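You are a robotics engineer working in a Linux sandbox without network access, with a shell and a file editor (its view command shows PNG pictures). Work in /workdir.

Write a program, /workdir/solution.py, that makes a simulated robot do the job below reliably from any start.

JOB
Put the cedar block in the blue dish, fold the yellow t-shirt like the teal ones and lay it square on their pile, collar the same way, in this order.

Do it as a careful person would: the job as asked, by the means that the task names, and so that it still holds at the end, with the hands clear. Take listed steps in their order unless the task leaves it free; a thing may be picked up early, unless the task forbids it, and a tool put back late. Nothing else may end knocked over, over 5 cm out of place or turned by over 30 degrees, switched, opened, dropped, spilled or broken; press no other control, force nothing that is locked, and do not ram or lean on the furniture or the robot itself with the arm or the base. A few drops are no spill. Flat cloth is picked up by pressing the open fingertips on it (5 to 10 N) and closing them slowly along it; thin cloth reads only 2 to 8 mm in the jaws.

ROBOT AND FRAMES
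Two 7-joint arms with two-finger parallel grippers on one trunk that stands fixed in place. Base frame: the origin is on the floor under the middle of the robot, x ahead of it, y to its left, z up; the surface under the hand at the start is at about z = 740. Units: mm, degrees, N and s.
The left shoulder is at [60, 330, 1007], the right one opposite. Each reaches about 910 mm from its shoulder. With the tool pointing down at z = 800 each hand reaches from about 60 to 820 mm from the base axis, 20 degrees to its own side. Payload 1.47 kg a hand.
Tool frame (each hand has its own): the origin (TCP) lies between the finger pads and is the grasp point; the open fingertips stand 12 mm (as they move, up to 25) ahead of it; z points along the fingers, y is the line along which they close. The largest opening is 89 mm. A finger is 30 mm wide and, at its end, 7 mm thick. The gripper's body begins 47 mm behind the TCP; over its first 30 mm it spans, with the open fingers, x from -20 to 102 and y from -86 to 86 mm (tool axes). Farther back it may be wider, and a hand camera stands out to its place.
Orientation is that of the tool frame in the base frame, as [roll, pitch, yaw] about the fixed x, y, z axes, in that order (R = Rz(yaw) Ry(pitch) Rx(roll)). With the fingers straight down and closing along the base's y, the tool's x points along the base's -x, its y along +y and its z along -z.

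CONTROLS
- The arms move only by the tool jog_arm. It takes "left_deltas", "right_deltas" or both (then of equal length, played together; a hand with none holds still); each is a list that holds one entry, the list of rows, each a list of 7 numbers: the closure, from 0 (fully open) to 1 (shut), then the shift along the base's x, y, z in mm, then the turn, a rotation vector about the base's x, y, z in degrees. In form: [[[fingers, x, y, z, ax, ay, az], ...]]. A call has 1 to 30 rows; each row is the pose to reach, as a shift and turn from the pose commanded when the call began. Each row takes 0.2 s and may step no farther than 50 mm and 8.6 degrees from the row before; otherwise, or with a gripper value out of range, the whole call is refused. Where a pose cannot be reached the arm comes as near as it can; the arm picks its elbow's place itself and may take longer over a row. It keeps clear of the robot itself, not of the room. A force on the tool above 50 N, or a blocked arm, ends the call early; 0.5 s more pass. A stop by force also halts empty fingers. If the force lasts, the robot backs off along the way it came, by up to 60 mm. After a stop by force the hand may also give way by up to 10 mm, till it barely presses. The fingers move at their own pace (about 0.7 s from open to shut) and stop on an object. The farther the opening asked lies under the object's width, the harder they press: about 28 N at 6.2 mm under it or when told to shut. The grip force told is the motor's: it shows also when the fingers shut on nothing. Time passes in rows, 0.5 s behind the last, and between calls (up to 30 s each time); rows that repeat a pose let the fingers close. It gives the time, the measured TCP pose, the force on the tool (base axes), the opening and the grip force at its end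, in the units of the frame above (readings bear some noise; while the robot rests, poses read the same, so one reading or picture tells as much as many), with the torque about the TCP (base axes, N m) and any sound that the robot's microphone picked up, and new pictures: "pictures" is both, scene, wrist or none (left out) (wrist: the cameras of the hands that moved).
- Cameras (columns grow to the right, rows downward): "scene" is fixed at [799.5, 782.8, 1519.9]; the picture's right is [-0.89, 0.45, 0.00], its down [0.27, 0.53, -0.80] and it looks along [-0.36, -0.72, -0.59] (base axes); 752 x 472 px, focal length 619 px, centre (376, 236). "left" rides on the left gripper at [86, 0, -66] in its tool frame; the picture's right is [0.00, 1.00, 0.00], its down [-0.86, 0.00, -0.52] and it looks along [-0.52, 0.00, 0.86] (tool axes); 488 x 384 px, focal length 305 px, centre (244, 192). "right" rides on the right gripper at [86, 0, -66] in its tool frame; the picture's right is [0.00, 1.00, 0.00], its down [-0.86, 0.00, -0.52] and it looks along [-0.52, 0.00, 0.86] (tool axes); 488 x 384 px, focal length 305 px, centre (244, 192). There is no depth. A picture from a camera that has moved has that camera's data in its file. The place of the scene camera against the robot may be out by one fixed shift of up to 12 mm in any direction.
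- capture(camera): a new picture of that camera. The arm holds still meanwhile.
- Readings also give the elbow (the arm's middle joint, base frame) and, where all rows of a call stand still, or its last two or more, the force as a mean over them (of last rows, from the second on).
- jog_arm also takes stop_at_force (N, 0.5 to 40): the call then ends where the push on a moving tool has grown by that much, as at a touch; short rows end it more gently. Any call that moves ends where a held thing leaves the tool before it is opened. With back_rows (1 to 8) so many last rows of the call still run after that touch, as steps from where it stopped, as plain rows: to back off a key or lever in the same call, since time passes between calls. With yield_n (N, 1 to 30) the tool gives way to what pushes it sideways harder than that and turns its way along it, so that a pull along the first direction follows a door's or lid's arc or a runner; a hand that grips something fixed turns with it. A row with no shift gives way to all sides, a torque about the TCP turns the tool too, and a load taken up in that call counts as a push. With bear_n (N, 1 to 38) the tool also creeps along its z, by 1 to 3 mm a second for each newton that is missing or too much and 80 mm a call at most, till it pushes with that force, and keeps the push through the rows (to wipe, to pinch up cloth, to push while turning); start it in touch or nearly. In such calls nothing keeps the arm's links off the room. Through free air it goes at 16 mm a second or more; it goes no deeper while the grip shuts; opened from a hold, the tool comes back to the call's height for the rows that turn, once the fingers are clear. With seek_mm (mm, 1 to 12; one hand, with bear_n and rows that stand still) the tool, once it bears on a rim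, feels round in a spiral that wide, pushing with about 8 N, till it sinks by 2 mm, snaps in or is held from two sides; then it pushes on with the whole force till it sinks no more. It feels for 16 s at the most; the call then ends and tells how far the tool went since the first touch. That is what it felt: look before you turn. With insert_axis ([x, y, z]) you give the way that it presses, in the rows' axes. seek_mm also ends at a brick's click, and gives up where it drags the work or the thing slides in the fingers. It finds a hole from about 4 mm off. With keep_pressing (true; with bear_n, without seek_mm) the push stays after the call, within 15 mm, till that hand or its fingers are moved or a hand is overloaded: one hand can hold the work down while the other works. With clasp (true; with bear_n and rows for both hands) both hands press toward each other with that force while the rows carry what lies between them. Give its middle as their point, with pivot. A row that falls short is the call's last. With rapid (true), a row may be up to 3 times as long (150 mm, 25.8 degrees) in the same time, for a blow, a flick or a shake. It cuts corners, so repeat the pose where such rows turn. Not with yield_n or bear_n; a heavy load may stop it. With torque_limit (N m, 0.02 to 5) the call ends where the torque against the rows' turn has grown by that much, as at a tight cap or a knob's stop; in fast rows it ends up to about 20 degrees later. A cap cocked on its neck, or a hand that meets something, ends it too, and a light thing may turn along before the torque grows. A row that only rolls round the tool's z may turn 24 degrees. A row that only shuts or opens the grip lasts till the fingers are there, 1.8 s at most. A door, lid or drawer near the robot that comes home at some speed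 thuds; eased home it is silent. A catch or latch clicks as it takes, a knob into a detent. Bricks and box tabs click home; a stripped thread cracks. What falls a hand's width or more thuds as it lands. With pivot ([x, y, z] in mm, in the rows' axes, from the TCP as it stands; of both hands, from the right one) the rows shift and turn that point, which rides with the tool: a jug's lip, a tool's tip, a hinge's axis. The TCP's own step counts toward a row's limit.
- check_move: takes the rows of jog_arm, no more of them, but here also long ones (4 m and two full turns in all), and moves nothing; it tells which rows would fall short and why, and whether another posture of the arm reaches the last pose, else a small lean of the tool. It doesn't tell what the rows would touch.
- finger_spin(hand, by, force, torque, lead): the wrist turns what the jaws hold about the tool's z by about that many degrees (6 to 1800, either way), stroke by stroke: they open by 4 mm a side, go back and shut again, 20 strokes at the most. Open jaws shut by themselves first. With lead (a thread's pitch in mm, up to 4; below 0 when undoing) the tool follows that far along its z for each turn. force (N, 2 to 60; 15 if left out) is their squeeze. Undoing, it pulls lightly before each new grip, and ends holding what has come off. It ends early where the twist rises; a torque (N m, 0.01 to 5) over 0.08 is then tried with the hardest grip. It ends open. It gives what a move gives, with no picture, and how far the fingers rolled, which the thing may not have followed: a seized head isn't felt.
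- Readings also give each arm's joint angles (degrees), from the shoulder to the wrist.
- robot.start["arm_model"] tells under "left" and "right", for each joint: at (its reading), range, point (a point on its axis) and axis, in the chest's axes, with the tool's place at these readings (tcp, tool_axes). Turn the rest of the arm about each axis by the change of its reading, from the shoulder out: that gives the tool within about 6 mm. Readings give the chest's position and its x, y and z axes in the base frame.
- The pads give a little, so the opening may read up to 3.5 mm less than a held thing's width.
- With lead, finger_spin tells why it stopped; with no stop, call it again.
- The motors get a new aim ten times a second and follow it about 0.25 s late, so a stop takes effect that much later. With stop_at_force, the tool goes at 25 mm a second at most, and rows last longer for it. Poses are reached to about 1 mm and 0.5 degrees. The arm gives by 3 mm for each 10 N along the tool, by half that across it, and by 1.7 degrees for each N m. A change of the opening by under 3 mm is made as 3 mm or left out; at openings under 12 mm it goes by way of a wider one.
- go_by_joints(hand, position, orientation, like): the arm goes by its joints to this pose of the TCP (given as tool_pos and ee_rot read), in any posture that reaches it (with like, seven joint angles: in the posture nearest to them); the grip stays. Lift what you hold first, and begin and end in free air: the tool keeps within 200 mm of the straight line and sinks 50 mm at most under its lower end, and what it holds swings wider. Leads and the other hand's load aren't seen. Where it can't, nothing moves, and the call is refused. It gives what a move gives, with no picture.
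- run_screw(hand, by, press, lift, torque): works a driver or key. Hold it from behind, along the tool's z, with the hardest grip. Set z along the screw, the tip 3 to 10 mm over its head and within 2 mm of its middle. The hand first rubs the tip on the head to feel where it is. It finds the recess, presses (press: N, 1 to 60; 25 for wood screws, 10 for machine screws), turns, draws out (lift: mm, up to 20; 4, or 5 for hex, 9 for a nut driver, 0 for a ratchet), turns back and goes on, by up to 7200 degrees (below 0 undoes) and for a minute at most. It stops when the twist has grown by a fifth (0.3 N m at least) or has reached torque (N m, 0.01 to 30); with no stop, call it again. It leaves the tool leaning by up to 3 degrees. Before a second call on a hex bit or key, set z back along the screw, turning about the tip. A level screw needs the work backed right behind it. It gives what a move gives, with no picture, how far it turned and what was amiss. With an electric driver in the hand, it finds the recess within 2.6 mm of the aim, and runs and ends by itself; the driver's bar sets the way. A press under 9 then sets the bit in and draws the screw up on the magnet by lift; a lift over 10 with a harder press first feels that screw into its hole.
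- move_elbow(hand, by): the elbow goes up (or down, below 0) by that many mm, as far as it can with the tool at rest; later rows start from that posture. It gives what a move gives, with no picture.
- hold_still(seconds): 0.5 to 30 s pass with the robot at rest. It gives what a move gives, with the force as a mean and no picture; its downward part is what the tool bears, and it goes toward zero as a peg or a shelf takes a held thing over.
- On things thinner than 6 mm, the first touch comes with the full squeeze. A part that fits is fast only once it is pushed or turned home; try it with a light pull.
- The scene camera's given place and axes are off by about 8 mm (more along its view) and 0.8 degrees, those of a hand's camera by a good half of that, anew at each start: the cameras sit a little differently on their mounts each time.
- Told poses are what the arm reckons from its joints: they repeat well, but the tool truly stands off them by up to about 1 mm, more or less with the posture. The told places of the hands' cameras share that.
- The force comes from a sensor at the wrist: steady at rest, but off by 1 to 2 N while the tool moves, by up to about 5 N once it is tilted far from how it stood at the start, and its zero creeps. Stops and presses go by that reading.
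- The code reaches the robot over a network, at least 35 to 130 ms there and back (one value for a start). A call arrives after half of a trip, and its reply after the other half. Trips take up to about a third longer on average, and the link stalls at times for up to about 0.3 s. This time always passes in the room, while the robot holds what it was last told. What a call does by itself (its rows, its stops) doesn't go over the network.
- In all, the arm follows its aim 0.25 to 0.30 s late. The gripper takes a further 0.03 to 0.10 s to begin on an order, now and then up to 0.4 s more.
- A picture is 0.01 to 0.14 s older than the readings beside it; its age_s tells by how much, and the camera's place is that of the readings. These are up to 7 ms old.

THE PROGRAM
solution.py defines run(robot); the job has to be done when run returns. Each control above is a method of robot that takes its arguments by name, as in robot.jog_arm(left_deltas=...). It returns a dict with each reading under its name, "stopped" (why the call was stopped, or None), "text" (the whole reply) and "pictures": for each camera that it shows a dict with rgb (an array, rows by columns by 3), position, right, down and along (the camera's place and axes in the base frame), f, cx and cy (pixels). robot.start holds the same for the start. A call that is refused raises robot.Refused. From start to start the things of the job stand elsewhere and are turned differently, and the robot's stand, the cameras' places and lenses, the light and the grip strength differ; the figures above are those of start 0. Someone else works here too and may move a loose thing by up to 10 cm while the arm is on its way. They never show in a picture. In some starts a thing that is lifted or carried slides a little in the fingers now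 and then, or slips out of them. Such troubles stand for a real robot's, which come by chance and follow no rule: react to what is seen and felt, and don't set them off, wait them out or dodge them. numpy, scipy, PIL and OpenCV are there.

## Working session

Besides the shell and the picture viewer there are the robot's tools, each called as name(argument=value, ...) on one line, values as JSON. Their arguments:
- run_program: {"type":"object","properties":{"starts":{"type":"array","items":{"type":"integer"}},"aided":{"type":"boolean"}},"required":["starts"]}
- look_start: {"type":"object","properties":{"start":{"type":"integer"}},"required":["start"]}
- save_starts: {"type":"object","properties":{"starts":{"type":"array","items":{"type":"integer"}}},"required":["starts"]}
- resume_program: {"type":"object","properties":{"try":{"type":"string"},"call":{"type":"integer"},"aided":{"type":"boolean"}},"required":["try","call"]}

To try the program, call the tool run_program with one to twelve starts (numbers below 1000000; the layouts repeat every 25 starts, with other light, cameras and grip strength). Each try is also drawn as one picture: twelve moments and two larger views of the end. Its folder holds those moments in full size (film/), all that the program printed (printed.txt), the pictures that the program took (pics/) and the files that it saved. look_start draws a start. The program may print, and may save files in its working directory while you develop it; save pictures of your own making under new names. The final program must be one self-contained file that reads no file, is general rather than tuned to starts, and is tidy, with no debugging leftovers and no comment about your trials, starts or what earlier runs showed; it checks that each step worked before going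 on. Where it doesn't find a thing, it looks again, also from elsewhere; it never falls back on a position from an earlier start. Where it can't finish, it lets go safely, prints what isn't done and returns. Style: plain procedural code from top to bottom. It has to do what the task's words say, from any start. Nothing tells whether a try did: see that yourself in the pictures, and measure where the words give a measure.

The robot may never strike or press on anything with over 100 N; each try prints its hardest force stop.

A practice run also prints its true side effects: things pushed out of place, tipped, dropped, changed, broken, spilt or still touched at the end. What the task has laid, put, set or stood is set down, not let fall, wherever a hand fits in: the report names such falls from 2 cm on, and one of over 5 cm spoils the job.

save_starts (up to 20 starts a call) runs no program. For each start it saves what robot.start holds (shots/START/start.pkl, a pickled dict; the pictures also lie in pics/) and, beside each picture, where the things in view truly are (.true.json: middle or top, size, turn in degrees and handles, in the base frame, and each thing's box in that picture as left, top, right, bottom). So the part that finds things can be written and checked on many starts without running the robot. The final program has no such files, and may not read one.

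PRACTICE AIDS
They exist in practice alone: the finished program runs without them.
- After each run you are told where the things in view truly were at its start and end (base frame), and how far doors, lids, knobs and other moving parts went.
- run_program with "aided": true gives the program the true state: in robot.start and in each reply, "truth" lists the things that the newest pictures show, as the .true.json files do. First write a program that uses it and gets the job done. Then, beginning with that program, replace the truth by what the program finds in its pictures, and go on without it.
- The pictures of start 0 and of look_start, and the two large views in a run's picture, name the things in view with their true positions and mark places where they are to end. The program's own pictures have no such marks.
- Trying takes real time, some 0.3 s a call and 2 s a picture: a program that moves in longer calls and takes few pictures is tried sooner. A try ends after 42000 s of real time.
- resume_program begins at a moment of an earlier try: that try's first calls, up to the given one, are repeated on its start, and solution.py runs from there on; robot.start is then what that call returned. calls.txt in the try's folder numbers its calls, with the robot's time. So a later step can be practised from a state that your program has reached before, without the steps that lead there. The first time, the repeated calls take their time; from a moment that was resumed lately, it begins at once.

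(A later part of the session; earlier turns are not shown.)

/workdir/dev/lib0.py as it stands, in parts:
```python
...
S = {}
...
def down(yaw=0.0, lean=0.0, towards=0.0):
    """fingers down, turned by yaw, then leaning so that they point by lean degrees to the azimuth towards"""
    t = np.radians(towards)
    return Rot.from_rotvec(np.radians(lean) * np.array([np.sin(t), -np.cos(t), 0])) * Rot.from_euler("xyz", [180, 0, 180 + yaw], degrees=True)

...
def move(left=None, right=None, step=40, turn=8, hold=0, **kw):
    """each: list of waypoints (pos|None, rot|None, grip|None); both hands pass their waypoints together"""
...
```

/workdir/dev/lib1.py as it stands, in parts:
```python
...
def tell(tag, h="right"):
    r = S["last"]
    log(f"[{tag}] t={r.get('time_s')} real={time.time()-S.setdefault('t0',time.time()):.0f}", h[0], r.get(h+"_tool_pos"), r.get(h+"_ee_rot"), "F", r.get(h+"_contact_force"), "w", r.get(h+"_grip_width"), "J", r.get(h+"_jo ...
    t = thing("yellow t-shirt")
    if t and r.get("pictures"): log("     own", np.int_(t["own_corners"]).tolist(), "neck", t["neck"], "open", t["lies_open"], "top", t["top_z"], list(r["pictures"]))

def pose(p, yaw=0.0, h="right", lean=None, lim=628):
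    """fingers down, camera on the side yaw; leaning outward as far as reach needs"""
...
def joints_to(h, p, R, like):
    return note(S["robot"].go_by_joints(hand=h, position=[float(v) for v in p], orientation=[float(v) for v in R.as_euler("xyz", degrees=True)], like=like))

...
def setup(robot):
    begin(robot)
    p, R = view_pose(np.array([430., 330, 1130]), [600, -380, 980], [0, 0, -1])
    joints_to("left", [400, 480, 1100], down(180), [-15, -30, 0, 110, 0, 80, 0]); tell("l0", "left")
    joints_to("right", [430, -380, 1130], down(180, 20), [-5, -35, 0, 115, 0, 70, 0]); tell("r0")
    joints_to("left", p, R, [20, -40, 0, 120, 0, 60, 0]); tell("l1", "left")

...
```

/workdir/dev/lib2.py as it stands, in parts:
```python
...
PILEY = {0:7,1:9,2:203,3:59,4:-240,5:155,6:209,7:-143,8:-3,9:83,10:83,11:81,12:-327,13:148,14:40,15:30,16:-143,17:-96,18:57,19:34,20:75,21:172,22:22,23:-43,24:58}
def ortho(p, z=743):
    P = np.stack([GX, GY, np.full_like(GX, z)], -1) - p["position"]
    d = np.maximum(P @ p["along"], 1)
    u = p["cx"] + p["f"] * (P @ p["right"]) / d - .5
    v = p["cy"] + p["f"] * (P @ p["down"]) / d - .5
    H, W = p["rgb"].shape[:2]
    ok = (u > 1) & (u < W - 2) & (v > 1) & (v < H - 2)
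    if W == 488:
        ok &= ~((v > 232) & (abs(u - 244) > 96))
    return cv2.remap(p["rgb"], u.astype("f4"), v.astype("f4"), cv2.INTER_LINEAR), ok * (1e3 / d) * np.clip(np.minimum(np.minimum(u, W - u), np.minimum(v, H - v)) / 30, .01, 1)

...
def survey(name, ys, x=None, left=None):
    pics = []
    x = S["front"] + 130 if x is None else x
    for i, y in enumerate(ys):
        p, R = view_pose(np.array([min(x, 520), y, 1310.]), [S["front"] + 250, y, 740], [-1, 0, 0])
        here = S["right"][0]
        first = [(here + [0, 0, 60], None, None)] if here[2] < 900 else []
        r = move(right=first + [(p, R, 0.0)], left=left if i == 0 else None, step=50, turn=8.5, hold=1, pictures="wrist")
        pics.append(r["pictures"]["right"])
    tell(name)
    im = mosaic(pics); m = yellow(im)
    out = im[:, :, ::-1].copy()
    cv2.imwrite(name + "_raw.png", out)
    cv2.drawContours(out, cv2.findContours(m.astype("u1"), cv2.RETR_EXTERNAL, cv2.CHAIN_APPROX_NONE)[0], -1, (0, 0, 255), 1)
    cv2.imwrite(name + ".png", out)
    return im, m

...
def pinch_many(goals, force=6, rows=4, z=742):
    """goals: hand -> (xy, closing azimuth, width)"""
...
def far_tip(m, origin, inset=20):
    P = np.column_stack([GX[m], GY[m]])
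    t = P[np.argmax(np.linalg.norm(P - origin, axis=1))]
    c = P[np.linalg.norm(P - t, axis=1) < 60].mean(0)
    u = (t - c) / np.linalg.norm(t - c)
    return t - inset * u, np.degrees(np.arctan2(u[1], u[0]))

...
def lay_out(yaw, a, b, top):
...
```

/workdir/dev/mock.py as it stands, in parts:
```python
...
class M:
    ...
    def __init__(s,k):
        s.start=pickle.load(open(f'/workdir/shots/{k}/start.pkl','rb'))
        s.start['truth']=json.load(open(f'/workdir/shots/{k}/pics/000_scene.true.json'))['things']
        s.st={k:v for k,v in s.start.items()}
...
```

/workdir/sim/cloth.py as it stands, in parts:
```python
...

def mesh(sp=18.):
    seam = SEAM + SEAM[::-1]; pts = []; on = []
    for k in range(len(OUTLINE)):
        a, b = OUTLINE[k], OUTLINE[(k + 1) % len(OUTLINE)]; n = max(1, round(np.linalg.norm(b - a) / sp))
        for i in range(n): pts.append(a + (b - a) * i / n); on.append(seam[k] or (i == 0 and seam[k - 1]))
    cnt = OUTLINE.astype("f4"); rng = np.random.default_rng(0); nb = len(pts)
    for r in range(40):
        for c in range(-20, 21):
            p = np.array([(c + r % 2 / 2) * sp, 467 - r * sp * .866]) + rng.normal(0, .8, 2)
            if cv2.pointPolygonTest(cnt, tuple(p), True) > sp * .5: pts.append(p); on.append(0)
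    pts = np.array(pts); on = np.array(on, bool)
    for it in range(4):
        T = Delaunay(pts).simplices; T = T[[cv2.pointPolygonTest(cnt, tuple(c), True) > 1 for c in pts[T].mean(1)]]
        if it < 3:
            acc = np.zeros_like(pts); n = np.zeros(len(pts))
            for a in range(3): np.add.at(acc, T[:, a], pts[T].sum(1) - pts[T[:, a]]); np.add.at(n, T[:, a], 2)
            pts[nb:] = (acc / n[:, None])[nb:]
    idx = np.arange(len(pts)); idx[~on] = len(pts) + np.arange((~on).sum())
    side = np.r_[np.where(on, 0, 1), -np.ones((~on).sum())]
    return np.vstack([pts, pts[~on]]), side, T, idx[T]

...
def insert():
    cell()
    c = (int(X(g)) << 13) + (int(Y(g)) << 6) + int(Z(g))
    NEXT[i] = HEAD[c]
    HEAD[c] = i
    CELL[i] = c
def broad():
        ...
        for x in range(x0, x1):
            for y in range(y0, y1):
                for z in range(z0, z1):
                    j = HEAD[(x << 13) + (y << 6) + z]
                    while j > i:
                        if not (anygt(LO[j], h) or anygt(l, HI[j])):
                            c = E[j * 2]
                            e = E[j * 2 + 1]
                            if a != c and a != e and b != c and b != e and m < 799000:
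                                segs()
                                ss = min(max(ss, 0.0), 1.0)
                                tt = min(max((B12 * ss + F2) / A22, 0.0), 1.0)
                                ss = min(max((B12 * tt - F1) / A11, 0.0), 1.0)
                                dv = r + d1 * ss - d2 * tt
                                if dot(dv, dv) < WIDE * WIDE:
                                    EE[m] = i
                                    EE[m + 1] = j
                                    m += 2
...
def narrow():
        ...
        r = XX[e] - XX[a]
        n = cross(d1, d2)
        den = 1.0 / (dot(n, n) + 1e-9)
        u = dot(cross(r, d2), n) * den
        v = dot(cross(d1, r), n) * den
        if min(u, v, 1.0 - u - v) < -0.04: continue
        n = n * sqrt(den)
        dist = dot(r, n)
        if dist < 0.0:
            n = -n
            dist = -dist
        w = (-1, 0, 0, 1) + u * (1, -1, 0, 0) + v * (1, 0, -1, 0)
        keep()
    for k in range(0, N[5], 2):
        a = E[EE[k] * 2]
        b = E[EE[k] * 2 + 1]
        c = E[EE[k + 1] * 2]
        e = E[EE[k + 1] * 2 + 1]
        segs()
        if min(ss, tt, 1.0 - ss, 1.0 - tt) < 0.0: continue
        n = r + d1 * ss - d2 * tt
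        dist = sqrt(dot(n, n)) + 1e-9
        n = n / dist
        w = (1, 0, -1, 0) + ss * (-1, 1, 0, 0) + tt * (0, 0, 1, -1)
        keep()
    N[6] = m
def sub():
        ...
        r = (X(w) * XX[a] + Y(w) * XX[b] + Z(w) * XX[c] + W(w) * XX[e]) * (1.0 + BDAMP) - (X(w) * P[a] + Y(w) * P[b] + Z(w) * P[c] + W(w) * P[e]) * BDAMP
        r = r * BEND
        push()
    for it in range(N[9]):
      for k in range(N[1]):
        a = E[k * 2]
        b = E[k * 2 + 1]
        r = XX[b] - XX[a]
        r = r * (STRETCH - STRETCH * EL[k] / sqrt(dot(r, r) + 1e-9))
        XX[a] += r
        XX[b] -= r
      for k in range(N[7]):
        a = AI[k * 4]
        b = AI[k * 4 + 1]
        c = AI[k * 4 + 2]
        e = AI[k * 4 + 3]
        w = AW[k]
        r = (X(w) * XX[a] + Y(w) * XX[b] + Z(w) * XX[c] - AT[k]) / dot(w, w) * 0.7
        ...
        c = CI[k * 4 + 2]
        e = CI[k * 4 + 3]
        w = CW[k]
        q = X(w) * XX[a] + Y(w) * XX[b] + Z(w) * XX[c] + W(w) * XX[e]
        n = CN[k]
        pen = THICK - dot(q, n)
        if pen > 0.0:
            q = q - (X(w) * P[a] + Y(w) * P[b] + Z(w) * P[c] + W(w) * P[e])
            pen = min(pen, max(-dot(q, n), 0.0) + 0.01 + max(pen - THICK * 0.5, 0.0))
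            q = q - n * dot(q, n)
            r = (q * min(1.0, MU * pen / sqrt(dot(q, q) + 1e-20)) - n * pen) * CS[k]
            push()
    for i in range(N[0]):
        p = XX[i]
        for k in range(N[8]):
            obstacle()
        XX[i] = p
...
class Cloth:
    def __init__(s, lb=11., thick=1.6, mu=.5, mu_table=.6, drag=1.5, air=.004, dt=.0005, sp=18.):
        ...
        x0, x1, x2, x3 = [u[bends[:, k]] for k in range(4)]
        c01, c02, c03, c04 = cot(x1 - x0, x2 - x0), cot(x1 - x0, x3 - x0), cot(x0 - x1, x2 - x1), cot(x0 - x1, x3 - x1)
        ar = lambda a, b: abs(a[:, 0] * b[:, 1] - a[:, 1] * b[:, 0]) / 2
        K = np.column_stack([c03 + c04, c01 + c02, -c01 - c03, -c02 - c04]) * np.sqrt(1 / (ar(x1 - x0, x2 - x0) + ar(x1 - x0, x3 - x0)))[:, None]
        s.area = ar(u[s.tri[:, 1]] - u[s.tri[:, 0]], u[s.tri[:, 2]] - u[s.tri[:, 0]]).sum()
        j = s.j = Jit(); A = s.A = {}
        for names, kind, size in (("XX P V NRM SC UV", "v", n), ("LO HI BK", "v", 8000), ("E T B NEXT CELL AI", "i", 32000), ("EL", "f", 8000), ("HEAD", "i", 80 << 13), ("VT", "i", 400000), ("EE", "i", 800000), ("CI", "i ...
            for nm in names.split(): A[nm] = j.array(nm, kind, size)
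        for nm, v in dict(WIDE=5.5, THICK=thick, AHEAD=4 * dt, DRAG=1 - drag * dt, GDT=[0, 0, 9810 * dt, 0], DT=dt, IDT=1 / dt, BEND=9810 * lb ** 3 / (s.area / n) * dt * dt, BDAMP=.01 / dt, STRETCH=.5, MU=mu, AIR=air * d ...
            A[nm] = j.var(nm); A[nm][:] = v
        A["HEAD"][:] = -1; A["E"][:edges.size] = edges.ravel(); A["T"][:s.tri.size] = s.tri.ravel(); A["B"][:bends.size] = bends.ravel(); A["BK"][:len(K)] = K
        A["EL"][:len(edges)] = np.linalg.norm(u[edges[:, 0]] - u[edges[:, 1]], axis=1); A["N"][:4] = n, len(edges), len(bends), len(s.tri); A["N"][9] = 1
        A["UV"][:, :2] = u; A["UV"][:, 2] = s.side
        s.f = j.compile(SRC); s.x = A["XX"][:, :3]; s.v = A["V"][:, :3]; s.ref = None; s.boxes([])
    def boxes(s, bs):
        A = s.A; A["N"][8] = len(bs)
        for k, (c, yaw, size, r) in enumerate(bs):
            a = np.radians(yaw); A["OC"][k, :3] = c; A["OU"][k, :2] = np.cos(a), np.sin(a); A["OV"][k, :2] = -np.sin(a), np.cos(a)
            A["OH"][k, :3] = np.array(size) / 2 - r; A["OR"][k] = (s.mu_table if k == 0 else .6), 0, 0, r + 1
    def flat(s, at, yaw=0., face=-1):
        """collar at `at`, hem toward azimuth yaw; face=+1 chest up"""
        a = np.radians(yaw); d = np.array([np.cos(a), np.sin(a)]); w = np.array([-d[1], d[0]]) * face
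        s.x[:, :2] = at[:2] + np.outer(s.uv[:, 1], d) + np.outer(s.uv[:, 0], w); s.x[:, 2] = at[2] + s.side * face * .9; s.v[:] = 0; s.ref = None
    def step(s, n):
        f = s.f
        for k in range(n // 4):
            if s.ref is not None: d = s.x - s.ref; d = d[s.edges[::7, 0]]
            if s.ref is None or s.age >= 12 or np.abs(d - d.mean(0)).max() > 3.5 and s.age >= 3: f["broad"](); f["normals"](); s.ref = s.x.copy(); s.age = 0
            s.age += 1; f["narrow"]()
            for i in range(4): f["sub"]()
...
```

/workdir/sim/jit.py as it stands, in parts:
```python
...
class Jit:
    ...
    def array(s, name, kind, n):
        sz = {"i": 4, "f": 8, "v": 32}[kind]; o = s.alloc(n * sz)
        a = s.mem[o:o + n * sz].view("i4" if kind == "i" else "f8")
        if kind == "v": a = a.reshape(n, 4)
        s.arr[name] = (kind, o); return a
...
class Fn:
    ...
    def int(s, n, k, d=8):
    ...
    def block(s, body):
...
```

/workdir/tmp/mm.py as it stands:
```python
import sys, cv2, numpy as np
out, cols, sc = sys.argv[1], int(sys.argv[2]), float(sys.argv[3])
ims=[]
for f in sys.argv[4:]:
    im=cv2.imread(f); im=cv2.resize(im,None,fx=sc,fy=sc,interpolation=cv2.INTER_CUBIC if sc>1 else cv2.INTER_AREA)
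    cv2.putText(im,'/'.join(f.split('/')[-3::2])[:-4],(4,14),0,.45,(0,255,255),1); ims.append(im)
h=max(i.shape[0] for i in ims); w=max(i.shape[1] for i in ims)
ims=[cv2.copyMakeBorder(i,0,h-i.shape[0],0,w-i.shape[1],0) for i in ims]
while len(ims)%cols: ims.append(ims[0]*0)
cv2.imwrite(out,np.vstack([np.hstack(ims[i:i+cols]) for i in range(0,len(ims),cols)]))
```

View /workdir/tmp/a.png

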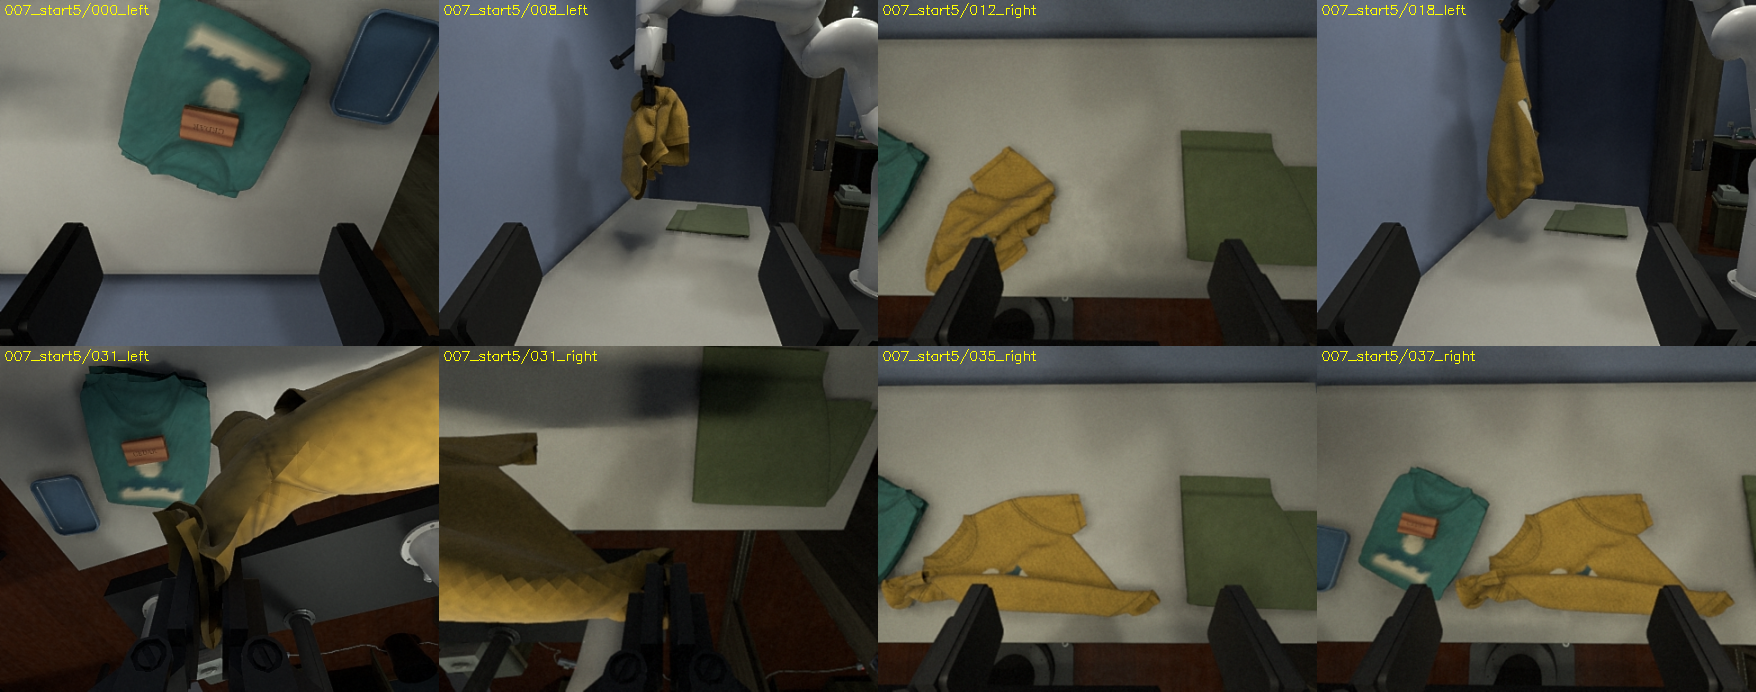

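```bash
cd /workdir/sim && cat > world.py <<'E'
import pickle, sys, numpy as np, cv2
from scipy.spatial.transform import Rotation as Rot
from cloth import Cloth
HANDS = ("left", "right")
FRONT = [360,365,360,310,315,255,320,280,290,370,320,405,255,220,320,375,345,415,255,265,315,405,260,420,325]
PILE = [(253,7,-76),(190,9,-91),(205,203,-57),(281,59,-114),(262,-240,-57),(222,155,-112),(268,209,-90),(302,-143,-64),(268,-3,-94),(175,83,-95),(241,83,-112),(192,81,-82),(321,-327,-114),(280,148,-114),(201,40,-107),(234,30,-59),(352,-143,-67),(300,-98,-91),(260,57,-119),(205,34,-77),(312,75,-90),(196,172,-95),(290,22,-66),(245,-45,-97),(210,58,-113)]
DISH = [(119,289,170),(224,219,-167),(200,470,170),(209,282,176),(223,18,-157),(170,377,169),(259,479,-153),(131,169,-176),(220,228,159),(278,281,-177),(195,319,-169),(112,384,174),(136,-80,153),(113,418,-144),(109,268,161),(273,270,161),(113,-20,-179),(200,170,170),(316,307,178),(230,269,167),(118,311,176),(200,440,170),(229,251,168),(200,220,170),(211,294,172)]
HEAP = [(624,-431),(627,-432),(630,-214),(700,-471),(674,-701),(591,-368),(688,-166),(621,-540),(696,-486),(635,-459),(729,-373),(826,-330),(565,-755),(539,-323),(592,-444),(628,-376),(673,-662),(797,-485),(633,-347),(665,-436),(676,-392),(770,-311),(549,-436),(814,-493),(678,-480)]
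CAM = np.array([[0, 1, 0], [-0.857, 0, -0.515], [-0.515, 0, 0.857]]).T
def tip(w): return 25 - 13 * (w / 89) ** 2
def rodr(a, t):
    K = np.array([[0, -a[2], a[1]], [a[2], 0, -a[0]], [-a[1], a[0], 0]]); return np.eye(3) + np.sin(t) * K + (1 - np.cos(t)) * K @ K
class Arm:
    def __init__(s, m):
        s.m = m; s.at = np.radians(m["at"]); s.lim = np.radians(m["range"]); s.pt = np.array(m["point"]) + [0, 0, 1007]
        s.ax = np.array(m["axis"]); s.ax /= np.linalg.norm(s.ax, axis=1)[:, None]; s.tcp = np.array(m["tcp"]) + [0, 0, 1007]; s.R0 = np.array(m["tool_axes"]).T; s.q = s.at.copy()
    def fk(s, q):
        R, t = np.eye(3), np.zeros(3); P, A = [], []
        for k in range(7):
            p, a = R @ s.pt[k] + t, R @ s.ax[k]; P.append(p); A.append(a); M = rodr(a, q[k] - s.at[k]); R, t = M @ R, M @ (t - p) + p
        return R @ s.tcp + t, R @ s.R0, np.array(P), np.array(A)
    def ik(s, p, R, q, n=40):
        q = q.copy(); R = R.as_matrix()
        for it in range(n):
            x, M, P, A = s.fk(q); e = np.r_[p - x, 250 * cv2.Rodrigues(R @ M.T)[0].ravel()]
            if it and np.linalg.norm(e) < .3: break
            J = np.vstack([np.cross(A, x - P).T, 250 * A.T]); room = np.minimum(q - s.lim[:, 0], s.lim[:, 1] - q)
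            w = np.clip(room / .3, .02, 1); J = J * w; e *= min(1, 80 / np.linalg.norm(e))
            inv = J.T @ np.linalg.inv(J @ J.T + 30 * np.eye(6)); z = (it < 3) * (-.05 * q * [0, 0, 1, 0, 1, 0, 0] - .3 * np.sign(q - s.lim.mean(1)) * np.clip(.5 - room, 0, 1))
            q = np.clip(q + w * (inv @ e + z - inv @ (J @ z)), s.lim[:, 0], s.lim[:, 1])
        return q, np.linalg.norm(e)
def tex():
    im = np.zeros((480, 540, 3), "u1"); im[:] = 186, 146, 60; back = im.copy(); o = np.array([270, 0])
    for t in (im, back):
        for sg in (1, -1):
            for ln in ([(155, 52), (146, 110), (150, 165), (170, 200)], [(240, 142), (201, 205)], [(0, 452), (170, 452)], [(66, 5), (45, 45 if t is im else 25), (0, 58 if t is im else 28)]):
                cv2.polylines(t, [np.int32(np.array(ln) * [sg, 1] + o)], False, (150, 115, 45), 2)
    cv2.circle(im, (270, 132), 21, (215, 205, 175), -1); im[160:176, 218:322] = 70, 95, 105; im[176:194, 218:322] = 215, 205, 175
    return im, back
class Refused(Exception): pass
class Robot:
    Refused = Refused
    def __init__(s, k, seed=0, verbose=True, **kw):
        s.rng = np.random.default_rng(seed + 100 * k); s.k = k = k % 25; s.F = F = FRONT[k]; s.c = Cloth(**kw); s.verbose = verbose
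        st = pickle.load(open(f"/workdir/shots/{k}/start.pkl", "rb")); s.arm = {h: Arm(st["arm_model"][h]) for h in HANDS}; s.scene = st["pictures"]["scene"]
        px, py, pa = PILE[k]; dx, dy, da = DISH[k]
        s.box = dict(table=((F + 287, py - 250, 720), 0, (575, 1400, 40), 3), pile=((F + px, py, 751), pa + 90, (244, 215, 60), 8), shorts=((F + 200, py - s.rng.uniform(745, 800), 738), 0, (317, 278, 36), 4),
                     wall=((F + 625, 0, 1000), 0, (100, 3000, 2000), 3), dish=((F + dx, dy, 740), da, (130, 100, 36), 4), stand=((45, 0, 715), 0, (220, 900, 50), 3))
        s.block = [np.array([F + px + 5., py + 2, 791]), pa + 10.]; s.block_in = None
        s.c.boxes(list(s.box.values())); s.tex = tex(); s.t = 0; s.active = 0; s.calls = 0; s.quiet = 1; s.film = []; s.warned = []
        s.cmd = {h: (np.array(st[h + "_tool_pos"]), Rot.from_euler("xyz", st[h + "_ee_rot"], degrees=True)) for h in HANDS}
        s.mid = dict(s.cmd); s.aim = dict(s.cmd); s.pose = dict(s.cmd); s.w = {h: 88.7 for h in HANDS}; s.wcmd = dict(s.w); s.att = {h: None for h in HANDS}
        s.force = {h: np.zeros(3) for h in HANDS}; s.press = {h: 0 for h in HANDS}; s.layers = 99; s.slip = 0; s.miss = 0
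        s.camerr = {h: (s.rng.normal(0, 2.5, 3), Rot.from_rotvec(s.rng.normal(0, .005, 3))) for h in HANDS}; s.model = st["arm_model"]
        s.c.flat(np.array([F + 40, py - 370, 744.]))
    def begin(s): s.start = s.reply(None, ["scene", "left", "right"]); s.start["arm_model"] = s.model; return s
    KEEP = "t active calls cmd mid aim pose w wcmd att block block_in box camerr".split()
    def save(s, f): pickle.dump(({k: getattr(s, k) for k in s.KEEP}, s.c.x.copy(), {h: a.q for h, a in s.arm.items()}), open(f, "wb"))
    def load(s, f):
        d, x, q = pickle.load(open(f, "rb")); s.__dict__.update(d); s.c.x[:] = x; s.c.v[:] = 0; s.c.ref = None; s.c.boxes(list(s.box.values()))
        for h in q: s.arm[h].q = q[h]
        return s
    def warn(s, m):
        if m.split(":")[0] not in s.warned[-3:]:
            s.warned.append(m.split(":")[0]); print(f"   !! t={s.t:.1f} {m}", flush=True)
    def ground(s, P):
        z = np.zeros(len(P))
        for n, (c, yaw, size, r) in s.box.items():
            l = (P[:, :2] - c[:2]) @ Rot.from_euler("z", yaw, degrees=True).as_matrix()[:2, :2]
            top = c[2] + size[2] / 2 if n != "dish" else np.where((abs(l) < [56, 41]).all(1), 744, 758)
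            z = np.where((abs(l) < np.array(size[:2]) / 2).all(1), np.maximum(z, top), z)
        return z
    def under(s, p):
        c = s.c; t = c.x[c.tri]; a, b, r = t[:, 1, :2] - t[:, 0, :2], t[:, 2, :2] - t[:, 0, :2], p[:2] - t[:, 0, :2]
        den = a[:, 0] * b[:, 1] - a[:, 1] * b[:, 0] + 1e-9; u, v = (r[:, 0] * b[:, 1] - r[:, 1] * b[:, 0]) / den, (a[:, 0] * r[:, 1] - a[:, 1] * r[:, 0]) / den
        i = np.nonzero((u >= 0) & (v >= 0) & (u + v <= 1))[0]; w = np.column_stack([1 - u[i] - v[i], u[i], v[i]]); P = (t[i] * w[..., None]).sum(1); o = np.argsort(-P[:, 2])
        return c.tri[i[o]], w[o], P[o]
    def grasp(s, h):
        p, R = s.pose[h]; w = s.w[h]; rows = []; loc = R.inv().apply(s.c.x - p)
        if s.rng.random() < s.miss: return None
        if s.press[h] > 1:
            n = {}
            for sg in (-1, 1, 0):
                for xt in (-11, 0, 11):
                    q = p + R.apply([xt, sg * (w / 2 + 1), tip(w)]); T, W, P = s.under(q); m = min((P[:, 2] < q[2] + 45).sum(), s.layers); T, W, P = T[-m:], W[-m:], P[-m:]
                    n[sg] = max(n.get(sg, 0), m)
                    for l in range(m):
                        l0 = R.inv().apply(P[l] - p)
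                        rows.append((T[l], W[l], l0, np.array([xt, sg * (m - l - .5) * 1.7, 22. if sg else 22 - w * .4 - (m - l) * 1.6]), sg))
            if not n[1] + n[-1]: return None
            if not (n[1] and n[-1]): rows = [r for r in rows if r[4]]
            width = 1.1 * (n[1] + n[-1])
        else:
            i = np.nonzero((abs(loc[:, 0]) < 19) & (abs(loc[:, 1]) < w / 2 + 2) & (loc[:, 2] > -20) & (loc[:, 2] < 26))[0]
            if not len(i): return None
            width = 3 + .5 * len(i); rank = np.argsort(np.argsort(loc[i, 1])) / len(i) - .5
            rows = [([j] * 3, [1, 0, 0], loc[j], np.array([loc[j, 0], r * width * 2, loc[j, 2]]), 2) for j, r in zip(i, rank)]
        a = dict(zip("T W a b kind".split(), map(np.array, zip(*rows)))); a.update(w0=w, width=min(width, 25), shut=False, last=None)
        if s.verbose: print(f"   .. t={s.t:.1f} {h} takes", sorted({tuple(np.int_(np.round((s.c.uv[t] * ww[:, None]).sum(0) / 20) * 20).tolist()) for t, ww, k in zip(a["T"], a["W"], a["kind"]) if k})[:8], "w", round(width, 1))
        return a
    def tick(s, dt=.02):
        c = s.c; A = c.A; m = 0; part = {}
        for h in HANDS:
            for src, dst in ((s.cmd, s.mid), (s.mid, s.aim)):
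                k = dt / .11; dst[h] = (dst[h][0] + k * (src[h][0] - dst[h][0]), Rot.from_rotvec(k * (src[h][1] * dst[h][1].inv()).as_rotvec()) * dst[h][1])
            p, R = s.aim[h]; w = s.w[h]
            tips = p + R.apply([[x, y * (w / 2 + 3), tip(w)] for x in (-13, 13) for y in (-1, 1)]); pen = max(0, (s.ground(tips) + 1.5 - tips[:, 2]).max())
            if s.block_in == h: b = p + R.apply(s.block_at); pen = max(pen, s.ground(b[None])[0] + 10 - b[2])
            if pen > 12: s.warn(f"{h} presses hard: {pen / .3:.0f} N at {p.round()}")
            s.pose[h] = (p + [0, 0, min(pen, 30)], R); s.press[h] = pen / .3; p = s.pose[h][0]
            if s.wcmd[h] < w - .5 and s.att[h] is None and w > 15 and not s.block_in:
                if np.linalg.norm(p - s.block[0]) < 25: s.block_in = h; s.block_at = R.inv().apply(s.block[0] - p); s.block_yaw = s.block[1] - R.as_euler("xyz", degrees=True)[2]
                elif s.press[h] > 1 or s.wcmd[h] < 5: s.att[h] = s.grasp(h)
            if s.block_in == h:
                s.block = [p + R.apply(s.block_at), s.block_yaw + R.as_euler("xyz", degrees=True)[2]]
                if s.wcmd[h] > 42: s.block_in = None; s.block[0][2] = s.ground(s.block[0][None])[0] + 10
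            a = s.att[h]; floor = 38 if s.block_in == h else a["width"] if a else 0
            s.w[h] = w = max(floor, w + np.clip(s.wcmd[h] - w, -127 * dt, 127 * dt))
            if a and (a["shut"] and s.wcmd[h] > a["width"] + 3 and (s.press[h] < .5 or w > a["w0"] - 1 or a["kind"][0] == 2) or not a["shut"] and s.wcmd[h] > a["w0"] + 1): s.att[h] = a = None
            if a and a["shut"] and s.press[h] < .5 and s.rng.random() < s.slip * dt: s.att[h] = a = None; s.lost = True; s.warn(h + " SLIP")
            if a:
                f = np.clip((a["w0"] - w) / (a["w0"] - a["width"]), 0, 1); a["shut"] |= f > .99
                use = (a["kind"] != 0) | (f < .35 and not a["shut"]); ff = np.where(a["kind"] == 0, min(1, 2 * f), f)[:, None]
                goal = p + R.apply(a["a"] + ff * (a["b"] - a["a"])); last = goal if a["last"] is None else a["last"]; a["last"] = goal; n = use.sum(); part[h] = slice(m, m + n)
                A["AI"][4 * m:4 * (m + n)] = np.column_stack([a["T"], a["T"][:, 0]])[use].ravel(); A["AW"][m:m + n, :3] = a["W"][use]; A["AT"][m:m + n, :3] = last[use]; A["AV"][m:m + n, :3] = (goal - last)[use] * c.dt / dt; m += n
        A["N"][7] = m; A["AF"][:] = 0; s.t += dt
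        if m or s.quiet < .3:
            c.step(round(dt / c.dt)); s.active += dt; s.quiet = s.quiet + dt if not m and np.percentile(abs(c.v), 99.5) < 6 else 0
        for h in HANDS:
            f = A["AF"][part[h], :3].sum(0) * 6e-5 * 1e-3 / c.dt / dt * 4 if h in part else np.zeros(3)
            s.force[h] = .7 * s.force[h] + .3 * (f + [0, 0, s.press[h]])
        if s.film is not None and m and round(s.t / dt) % 25 == 0: s.film.append((s.t, c.x.astype("f4")))
    def bodies(s, h):
        p, R = s.pose[h]; P = s.arm[h].fk(s.arm[h].q)[2]
        pts = [(p + R.apply(l), r) for l, r in (((0, 0, 5), 18), ((0, -55, -62), 28), ((0, 55, -62), 28), ((86, 0, -70), 25), ((0, 0, -110), 45), ((0, 0, -170), 45), ((0, 0, -240), 50))]
        return pts + [(P[4] + (P[3] - P[4]) * t, 50) for t in (0, .3, .6, 1)]
    def clearance(s):
        B = {h: s.bodies(h) for h in HANDS}; gap = min(np.linalg.norm(a - b) - ra - rb for a, ra in B["left"] for b, rb in B["right"])
        if gap < 15: s.warn(f"hands close: {gap:.0f}")
        for h in HANDS:
            for i, (p, r) in enumerate(B[h][1:]):
                if p[0] + r > s.F + 565: s.warn(f"{h} near wall: part {i + 1}")
                elif p[2] - r < s.ground(p + np.array([[0, 0, 0], [r * .7, 0, 0], [-r * .7, 0, 0], [0, r * .7, 0], [0, -r * .7, 0]])).clip(0, 781).max() + 3: s.warn(f"{h} body low: part {i + 1} {p.round()}")
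    def wait(s, t):
        for i in range(round(t / .02)): s.tick()
    def rows(s, kw):
        D = {h: np.array(kw[h + "_deltas"][0], float) for h in HANDS if kw.get(h + "_deltas")}
        if len({len(d) for d in D.values()}) != 1: raise Refused("lengths")
        return D
    def check_move(s, **kw): raise NotImplementedError
    def jog_arm(s, pictures="none", bear_n=None, stop_at_force=None, rapid=False, **kw):
        D = s.rows(kw); k = 3 if rapid else 1; s.lost = False
        for h, d in D.items():
            e = np.vstack([np.zeros(7), d]); r = Rot.from_rotvec(e[:, 4:], degrees=True)
            if len(d) > 30 or np.linalg.norm(np.diff(e[:, 1:4], axis=0), axis=1).max() > 50.001 * k or np.degrees((r[1:] * r[:-1].inv()).magnitude()).max() > 8.601 * k or d[:, 0].min() < 0 or d[:, 0].max() > 1: raise Refused("row too long")
        base = dict(s.cmd); stopped = None; creep = {h: np.zeros(3) for h in D}; f0 = dict(s.press)
        if bear_n:
            for i in range(200):
                todo = [h for h in D if s.press[h] < bear_n - 1]
                if not todo: break
                for h in todo: creep[h] += s.cmd[h][1].apply([0, 0, .35]); s.cmd[h] = (base[h][0] + creep[h], base[h][1])
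                s.tick()
        for i in range(len(next(iter(D.values())))):
            goal = {h: (base[h][0] + d[i, 1:4], Rot.from_rotvec(d[i, 4:], degrees=True) * base[h][1]) for h, d in D.items()}; short = False; n = 10
            for h in D:
                q, err = s.arm[h].ik(*goal[h], s.arm[h].q); n = max(n, int(np.degrees(abs(q - s.arm[h].q).max()) / 90 / .02)); s.arm[h].q = q
                if err > 3:
                    x, M = s.arm[h].fk(q)[:2]; s.warn(f"{h} falls short: {err:.0f} at {goal[h][0].round()} q {np.degrees(q).round()}"); goal[h] = (x, Rot.from_matrix(M)); short = True
                if stop_at_force: n = max(n, int(np.linalg.norm(goal[h][0] - s.cmd[h][0]) / .5))
                if abs(88.7 * (1 - D[h][i, 0]) - s.wcmd[h]) > 1 and np.linalg.norm(goal[h][0] + creep[h] - s.cmd[h][0]) < .1: n = max(n, int(abs(88.7 * (1 - D[h][i, 0]) - s.w[h]) / 2.54) + 8)
                s.wcmd[h] = 88.7 * (1 - D[h][i, 0])
            a = {h: (s.cmd[h][0] - creep[h], s.cmd[h][1]) for h in D}
            for j in range(1, n + 1):
                for h in D:
                    if bear_n: creep[h] += s.cmd[h][1].apply([0, 0, np.clip((bear_n - s.press[h]) * .04, -.5, .35)])
                    s.cmd[h] = (a[h][0] + creep[h] + (goal[h][0] - a[h][0]) * j / n, Rot.from_rotvec(j / n * (goal[h][1] * a[h][1].inv()).as_rotvec()) * a[h][1])
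                s.tick()
                if stop_at_force and any(s.press[h] - f0[h] > stop_at_force for h in D): stopped = "force"; s.cmd = dict(s.aim); s.mid = dict(s.aim); break
            s.clearance()
            if s.lost: stopped = "the held thing left the tool"
            if short or stopped: break
        s.wait(.6)
        return s.reply(stopped, {"none": [], "scene": ["scene"], "wrist": list(D), "both": ["scene", *D]}[pictures])
    def hold_still(s, seconds): s.wait(seconds); return s.reply(None, [])
    def go_by_joints(s, hand, position, orientation, like=None):
        h = hand; R = Rot.from_euler("xyz", orientation, degrees=True); p = np.array(position, float); arm = s.arm[h]
        for t in range(8):
            q, err = arm.ik(p, R, (np.radians(like) if like else arm.q) + (t > 0) * s.rng.normal(0, .4, 7), 100)
            if err < 2: break
        else: raise Refused(f"no posture for {p}")
        q0 = arm.q
        for j in range(1, 131):
            if j % 5 == 0: arm.q = q0 + (q - q0) * j / 130; x, M = arm.fk(arm.q)[:2]; s.cmd[h] = (x, Rot.from_matrix(M)); s.clearance()
            s.tick()
        s.cmd[h] = (p, R); s.wait(.7); return s.reply(None, [])
    def capture(s, camera): s.wait(.1); return dict(pictures={camera: s.picture(camera)}, stopped=None, text="")
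    def reply(s, stopped, cams):
        s.calls += 1; r = dict(stopped=stopped, text="", time_s=round(s.t, 1), pictures={c: s.picture(c) for c in cams})
        for h in HANDS:
            p, R = s.pose[h]; r.update({h + "_tool_pos": p.round(1).tolist(), h + "_ee_rot": R.as_euler("xyz", degrees=True).round(1).tolist(), h + "_grip_width": round(float(s.w[h]), 1), h + "_contact_force": s.force[h].round(1).tolist(), h + "_joint angles": np.degrees(s.arm[h].q).round(1).tolist()})
        return r
    def picture(s, cam):
        if cam == "scene": told = {k: v for k, v in s.scene.items() if k != "rgb"}; return dict(told, rgb=s.render(told, 752, 472))
        p, R = s.pose[cam]; M = R.as_matrix() @ CAM; mk = lambda p, M: dict(position=p, right=M[:, 0], down=M[:, 1], along=M[:, 2], f=305., cx=244., cy=192., age_s=.05)
        e, E = s.camerr[cam]; return dict(mk(p + R.apply([86, 0, -66]), M), rgb=s.render(mk(p + R.apply(e + [86, 0, -66]), (R * E).as_matrix() @ CAM), 488, 384, cam))
    def render(s, c, W, H, own=None):
        M = np.column_stack([c["right"], c["down"], c["along"]]); o = c["position"]
        u, v = np.meshgrid((np.arange(W, dtype="f4") + .5 - c["cx"]) / c["f"], (np.arange(H, dtype="f4") + .5 - c["cy"]) / c["f"]); d = (np.stack([u, v, np.ones_like(u)], -1) @ M.T).astype("f4")
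        Z = np.full((H, W), 4000, "f4"); im = np.zeros((H, W, 3), "f4"); im[:] = 62, 36, 24
        col = dict(table=(150, 148, 140), pile=(50, 95, 88), shorts=(85, 95, 60), wall=(95, 105, 130), dish=(55, 75, 100), stand=(25, 25, 25), block=(165, 100, 72), finger=(16, 16, 17))
        items = [(n, np.array(b[0]), Rot.from_euler("z", b[1], degrees=True), b[2]) for n, b in s.box.items()] + [("block", s.block[0], Rot.from_euler("z", s.block[1], degrees=True), (70, 40, 20))]
        for h in HANDS:
            p, R = s.pose[h]
            for sg in (-1, 1): items.append(("finger", p + R.apply([0, sg * (s.w[h] / 2 + 6), tip(s.w[h]) - 40]), R, (30, 12, 80)))
            if h != own: items += [("finger", p + R.apply([0, 0, -70]), R, (50, 130, 46)), ("table", p + R.apply([0, 0, -190]), R, (80, 80, 200))]
        for n, ctr, R, size in items:
            half = np.array(size, "f4") / 2; cs = (ctr + R.apply(np.array([[a, b, e] for a in (-1, 1) for b in (-1, 1) for e in (-1, 1)]) * half) - o) @ M; sl = np.s_[:, :]
            if cs[:, 2].max() < 0: continue
            if cs[:, 2].min() > 1:
                px = cs[:, :2] / cs[:, 2:] * c["f"] + [c["cx"], c["cy"]]; lo, hi = np.clip(px.min(0), 0, [W, H]).astype(int), np.clip(px.max(0) + 2, 0, [W, H]).astype(int); sl = np.s_[lo[1]:hi[1], lo[0]:hi[0]]
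            ol = R.inv().apply(o - ctr).astype("f4"); dl = d[sl] @ R.as_matrix().astype("f4") + 1e-9; t1, t2 = (-half - ol) / dl, (half - ol) / dl; tn = np.minimum(t1, t2); tf = np.maximum(t1, t2)
            t = np.maximum(np.maximum(tn[..., 0], tn[..., 1]), tn[..., 2]); hit = (t < np.minimum(np.minimum(tf[..., 0], tf[..., 1]), tf[..., 2])) & (t > 0) & (t < Z[sl]); Z[sl][hit] = t[hit]
            k = np.array(col[n], "f4") * np.where(tn[..., 2][hit] == t[hit], 1, .6)[:, None]
            if n == "pile":
                l = ol + dl[hit] * t[hit][:, None]; k[(np.hypot(l[:, 0] + 15, l[:, 1]) < 21) | (abs(l[:, 0] + 80) < 10) & (abs(l[:, 1]) < 55)] = 170, 168, 140
            im[sl][hit] = k
        A = s.c.A; q = (s.c.x - o) @ M; A["SC"][:, :2] = q[:, :2] / np.maximum(q[:, 2:], 1) * c["f"] + [c["cx"], c["cy"]]; A["SC"][:, 2] = q[:, 2]; A["SIZE"][:] = W, H, 0, 0
        zb = A["ZB"].reshape(472, 752)[:H, :W]; zb[:] = Z; s.c.f["normals"](); s.c.f["raster"](); hit = zb < Z
        uv = A["UVB"].reshape(472, 752, 4)[:H, :W][hit]; n = A["NB"].reshape(472, 752, 4)[:H, :W][hit][:, :3]; n /= np.linalg.norm(n, axis=1)[:, None] + 1e-9
        i, j = uv[:, 1].astype(int).clip(0, 479), (uv[:, 0] + 270).astype(int).clip(0, 539); n *= -np.sign((n * d[hit]).sum(1))[:, None]
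        im[hit] = np.where(uv[:, 2:3] > 0, s.tex[0][i, j], s.tex[1][i, j]) * (.55 + .42 * (n @ [-.3, .25, .92]).clip(0, 1))[:, None]
        z = np.minimum(zb, 1200).astype("f4"); im *= 1 - np.clip(z - cv2.GaussianBlur(z, (0, 0), 3), 0, 4)[..., None] * .07
        return np.clip(cv2.GaussianBlur(im, (0, 0), .7) + s.rng.normal(0, 2, im.shape), 0, 255).astype("u1")
    def top(s, at=None, size=(420, 340), f=1.):
        keep = s.pose; s.pose = {h: (np.array([0, 0, 9000.]), Rot.identity()) for h in HANDS}
        at = (s.c.x.min(0) + s.c.x.max(0))[:2] / 2 if at is None else at
        im = s.render(dict(position=np.array([*at, 1640.]), right=np.array([0, -1., 0]), down=np.array([-1., 0, 0]), along=np.array([0, 0, -1.]), f=450. * f, cx=size[0] / 2, cy=size[1] / 2), *size); s.pose = keep
        return im[..., ::-1].copy()
    def side(s, size=(420, 340)):
        o = np.array([-350., s.c.x[:, 1].mean() + 250, 1350]); a = s.c.x.mean(0) - o; a /= np.linalg.norm(a); r = np.cross(a, [0, 0, 1]); r /= np.linalg.norm(r)
        return s.render(dict(position=o, right=r, down=np.cross(a, r), along=a, f=560., cx=size[0] / 2, cy=size[1] / 2), *size)[..., ::-1].copy()
def sheet(ims, cols, f):
    ims = list(ims)
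    while len(ims) % cols: ims.append(ims[0] * 0)
    cv2.imwrite(f, np.vstack([np.hstack(ims[i:i + cols]) for i in range(0, len(ims), cols)]))
E
cat > t1.py <<'E'
import sys, time, os
sys.path.insert(0,'/workdir/sim'); os.chdir('/workdir/tmp')
from world import *
exec(open('/workdir/dev/lib0.py').read()+open('/workdir/dev/lib1.py').read()+open('/workdir/dev/lib2.py').read())
kw=eval(sys.argv[2]); k=5; ims=[]; t0=time.time()
rb=Robot(k,**kw); rb.c.flat(np.array([rb.F+500,-230,744.]),180,1); rb.begin(); F=S['front']=FRONT[k]; py=PILEY[k]
setup(rb)
near = np.array([F + 70, py - 230]); far = np.array([min(F + 430, 760), py - 600])
t=rb.c.x[rb.c.near(-232,165)][:2]
t=min([rb.c.x[rb.c.near(s*232,165)][:2] for s in (1,-1)],key=lambda p:-p[1])
yaw = pinch_many({"right": (t, 45, 50)})["right"]; ims.append(rb.top())
lay_out(yaw, far, near, 1370)
im, m = survey("s2", [py - 300, py - 500]); ims.append(rb.top())
t, az = far_tip(m, near); t2, az2 = far_tip(m, far)
move(right=[([450, -560, 1000], down(180))])
joints_to("left", [400, py + 50, 1000], down(180 - 40), [30, -10, 0, 110, 0, 60, 0])
yaws = pinch_many({"left": (t2, az2 + 90, 50), "right": (t, az + 90, 50)})
yc = py - 370; x0 = min(F + 430, 720)
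def two(x, z, s, g=None):
    pl, pr = np.array([x, yc + s / 2, z]), np.array([x, yc - s / 2, z])
    return [(pl, pose(pl, -20, "left"), g)], [(pr, pose(pr, 0, "right"), g)]
def go(*stops, **kw):
    L, R = [], []
    for st in stops:
        l, r = two(*st); L += l; R += r
    return move(left=L, right=R, **kw)
go((F + 200, 950, 440), (F + 250, 1180, 470), step=50)
for s in (510, 540, 560, 580, 600):
    r = go((F + 250, 1180, s), hold=1); print(s, r["right_contact_force"], r["left_contact_force"])
    if abs(r["right_contact_force"][1] - r["left_contact_force"][1]) > 4: break
ims.append(rb.side())
go((x0 + 20, 1150, s), (x0 - 60, 1080, s), (F + 130, 810, s), (F + 90, 772, s), step=48)
move(left=[(None, None, .45)] * 2, right=[(None, None, .45)] * 2); rb.wait(1); ims.append(rb.top())
sheet(ims,4,sys.argv[1]); print(rb.t, rb.active, time.time()-t0)
E
(timeout 280 python3 t1.py a1.png "dict(lb=9)" > /workdir/tmp/o1 2>&1 & timeout 280 python3 t1.py a2.png "dict(lb=14)" > /workdir/tmp/o2 2>&1; wait); cd ../tmp; cat o1 o2; python3 mm.py a.png 1 1 a1.png a2.png
```

```text
   .. t=13.8 right takes [(-240, 140), (-240, 160), (-220, 200), (-200, 180)] w 4.4
   .. t=38.9 left takes [(-200, 120), (-200, 200), (-180, 200)] w 4.4
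510 [0.0, -0.0, 0.0] [-2.3, -0.7, -6.1]
540 [0.0, -0.0, 0.0] [-2.2, 8.4, -2.0]
54.400000000002905 40.640000000000754 263.0006420612335
   .. t=13.8 right takes [(-240, 140), (-240, 160), (-220, 200), (-200, 180)] w 4.4
   !! t=38.9 right presses hard: 40 N at [ 466. -480.  766.]
   .. t=39.7 left takes [(-220, 120)] w 2.2
   .. t=41.6 right takes [(220, 180)] w 1.1
510 [0.5, 13.7, -1.4] [-0.5, -13.7, -1.4]
54.720000000002955 25.579999999999544 20.832291841506958
```

View /workdir/tmp/a.png

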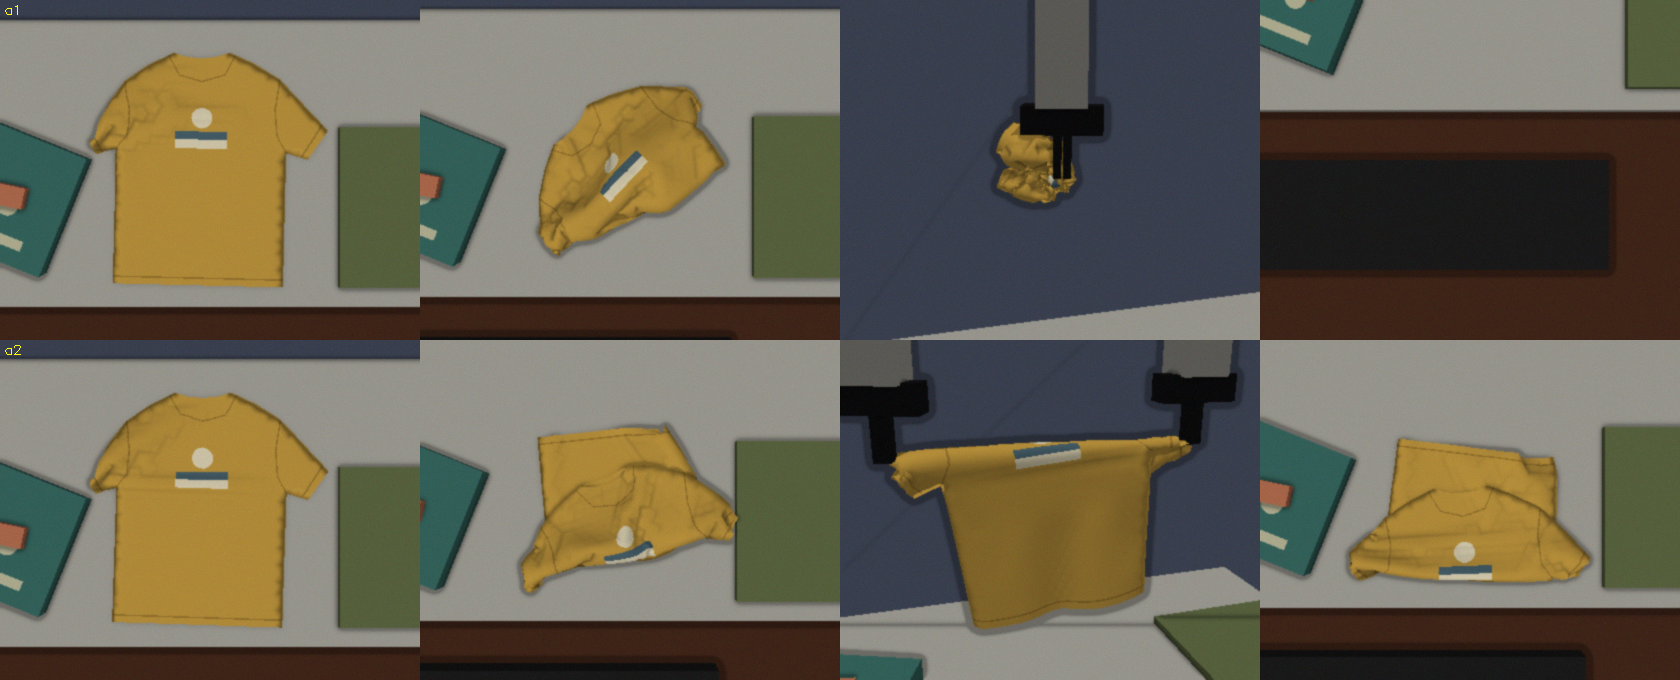

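```bash
cd /workdir/sim && python3 - <<'E'
s=open('cloth.py').read()
s=s.replace("""        if dist < 0.0:
            n = -n
            dist = -dist
        w = (-1, 0, 0, 1)""","""        r = UV[e] - UV[a]
        if Z(UV[e]) * Z(UV[a] + UV[b] + UV[c]) < 0.0 and dot(r, r) < 700.0:
            n = n * INNER
            dist = dist * INNER
            if dist < -3.0: continue
        else:
            if dist < 0.0:
                n = -n
                dist = -dist
            if dist < PASS: continue
        w = (-1, 0, 0, 1)""")
s=s.replace("""        n = n / dist
        w = (1, 0, -1, 0)""","""        if dist < PASS: continue
        n = n / dist
        w = (1, 0, -1, 0)""")
s=s.replace("""                            if a != c and a != e and b != c and b != e and m < 799000:
""","""                            dv = (UV[a] + UV[b] - UV[c] - UV[e]) * (0.5, 0.5, 0)
                            if dot(dv, dv) > 600.0 and a != c and a != e and b != c and b != e and m < 799000:
""")
s=s.replace("pen = min(pen, max(-dot(q, n), 0.0) + 0.01 + max(pen - THICK * 0.5, 0.0))","pen = min(pen, max(pen * OUT - dot(q, n), 0.0))")
s=s.replace("""        r = r * (STRETCH - STRETCH * EL[k] / sqrt(dot(r, r) + 1e-9))
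""","""        q = 1.0 - EL[k] / sqrt(dot(r, r) + 1e-9)
        r = r * max(q * STRETCH, q * SQUASH)
""")
s=s.replace("STRETCH=.5,","STRETCH=.5, SQUASH=squash, INNER=-1, PASS=thick * .15, OUT=.02,").replace("sp=18.):\n        s.uv","sp=18., squash=.01):\n        s.uv")
open('cloth.py','w').write(s)
s=open('world.py').read()
a=s.index("            n = {}\n"); b=s.index("        else:\n            i = np.nonzero((abs(loc")
s=s[:a]+"""            ys = np.linspace(-w / 2 - 3, w / 2 + 3, 9); most = 0
            for xt in (-11, 0, 11):
                cov = [y for y in ys if len(s.under(p + R.apply([xt, y, tip(w)]))[0])]
                if len(cov) < 3: continue
                q = p + R.apply([xt, np.mean(cov), tip(w)]); T, W, P = s.under(q); m = min((P[:, 2] < q[2] + 45).sum(), s.layers); most = max(most, m)
                for l in range(len(T) - m, len(T)): rows.append((T[l], W[l], R.inv().apply(P[l] - p), np.array([xt, 0, 24 - np.ptp(cov) * .3 - (len(T) - l) * 1.8]), 1))
            if not rows: return None
            width = 2.2 * most
"""+s[b:]
s=s.replace('goal = p + R.apply(a["a"] + ff * (a["b"] - a["a"]))','goal = p + R.apply(a["a"] + ff ** [1, 1, .6] * (a["b"] - a["a"]))')
open('world.py','w').write(s)
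E
python3 - <<'E'
import sys; sys.path.insert(0,'/workdir/sim')
from cloth import *
c=Cloth(); c.boxes([((600, 0, 720), 0, (575, 1330, 40), 3)]); c.flat(np.array([380, 0, 744.]),0,1); c.step(1000)
t=c.tri[100]; n=np.cross(c.x[t[1]]-c.x[t[0]],c.x[t[2]]-c.x[t[0]]); print(c.side[t], n, c.x[c.side>0,2].mean(), c.x[c.side<0,2].mean())
E
```

```text
[0. 1. 0.] [ 3.32433463e-15  1.41639580e-11 -2.18407137e+02] 740.9999999989988 742.3538601264925
```

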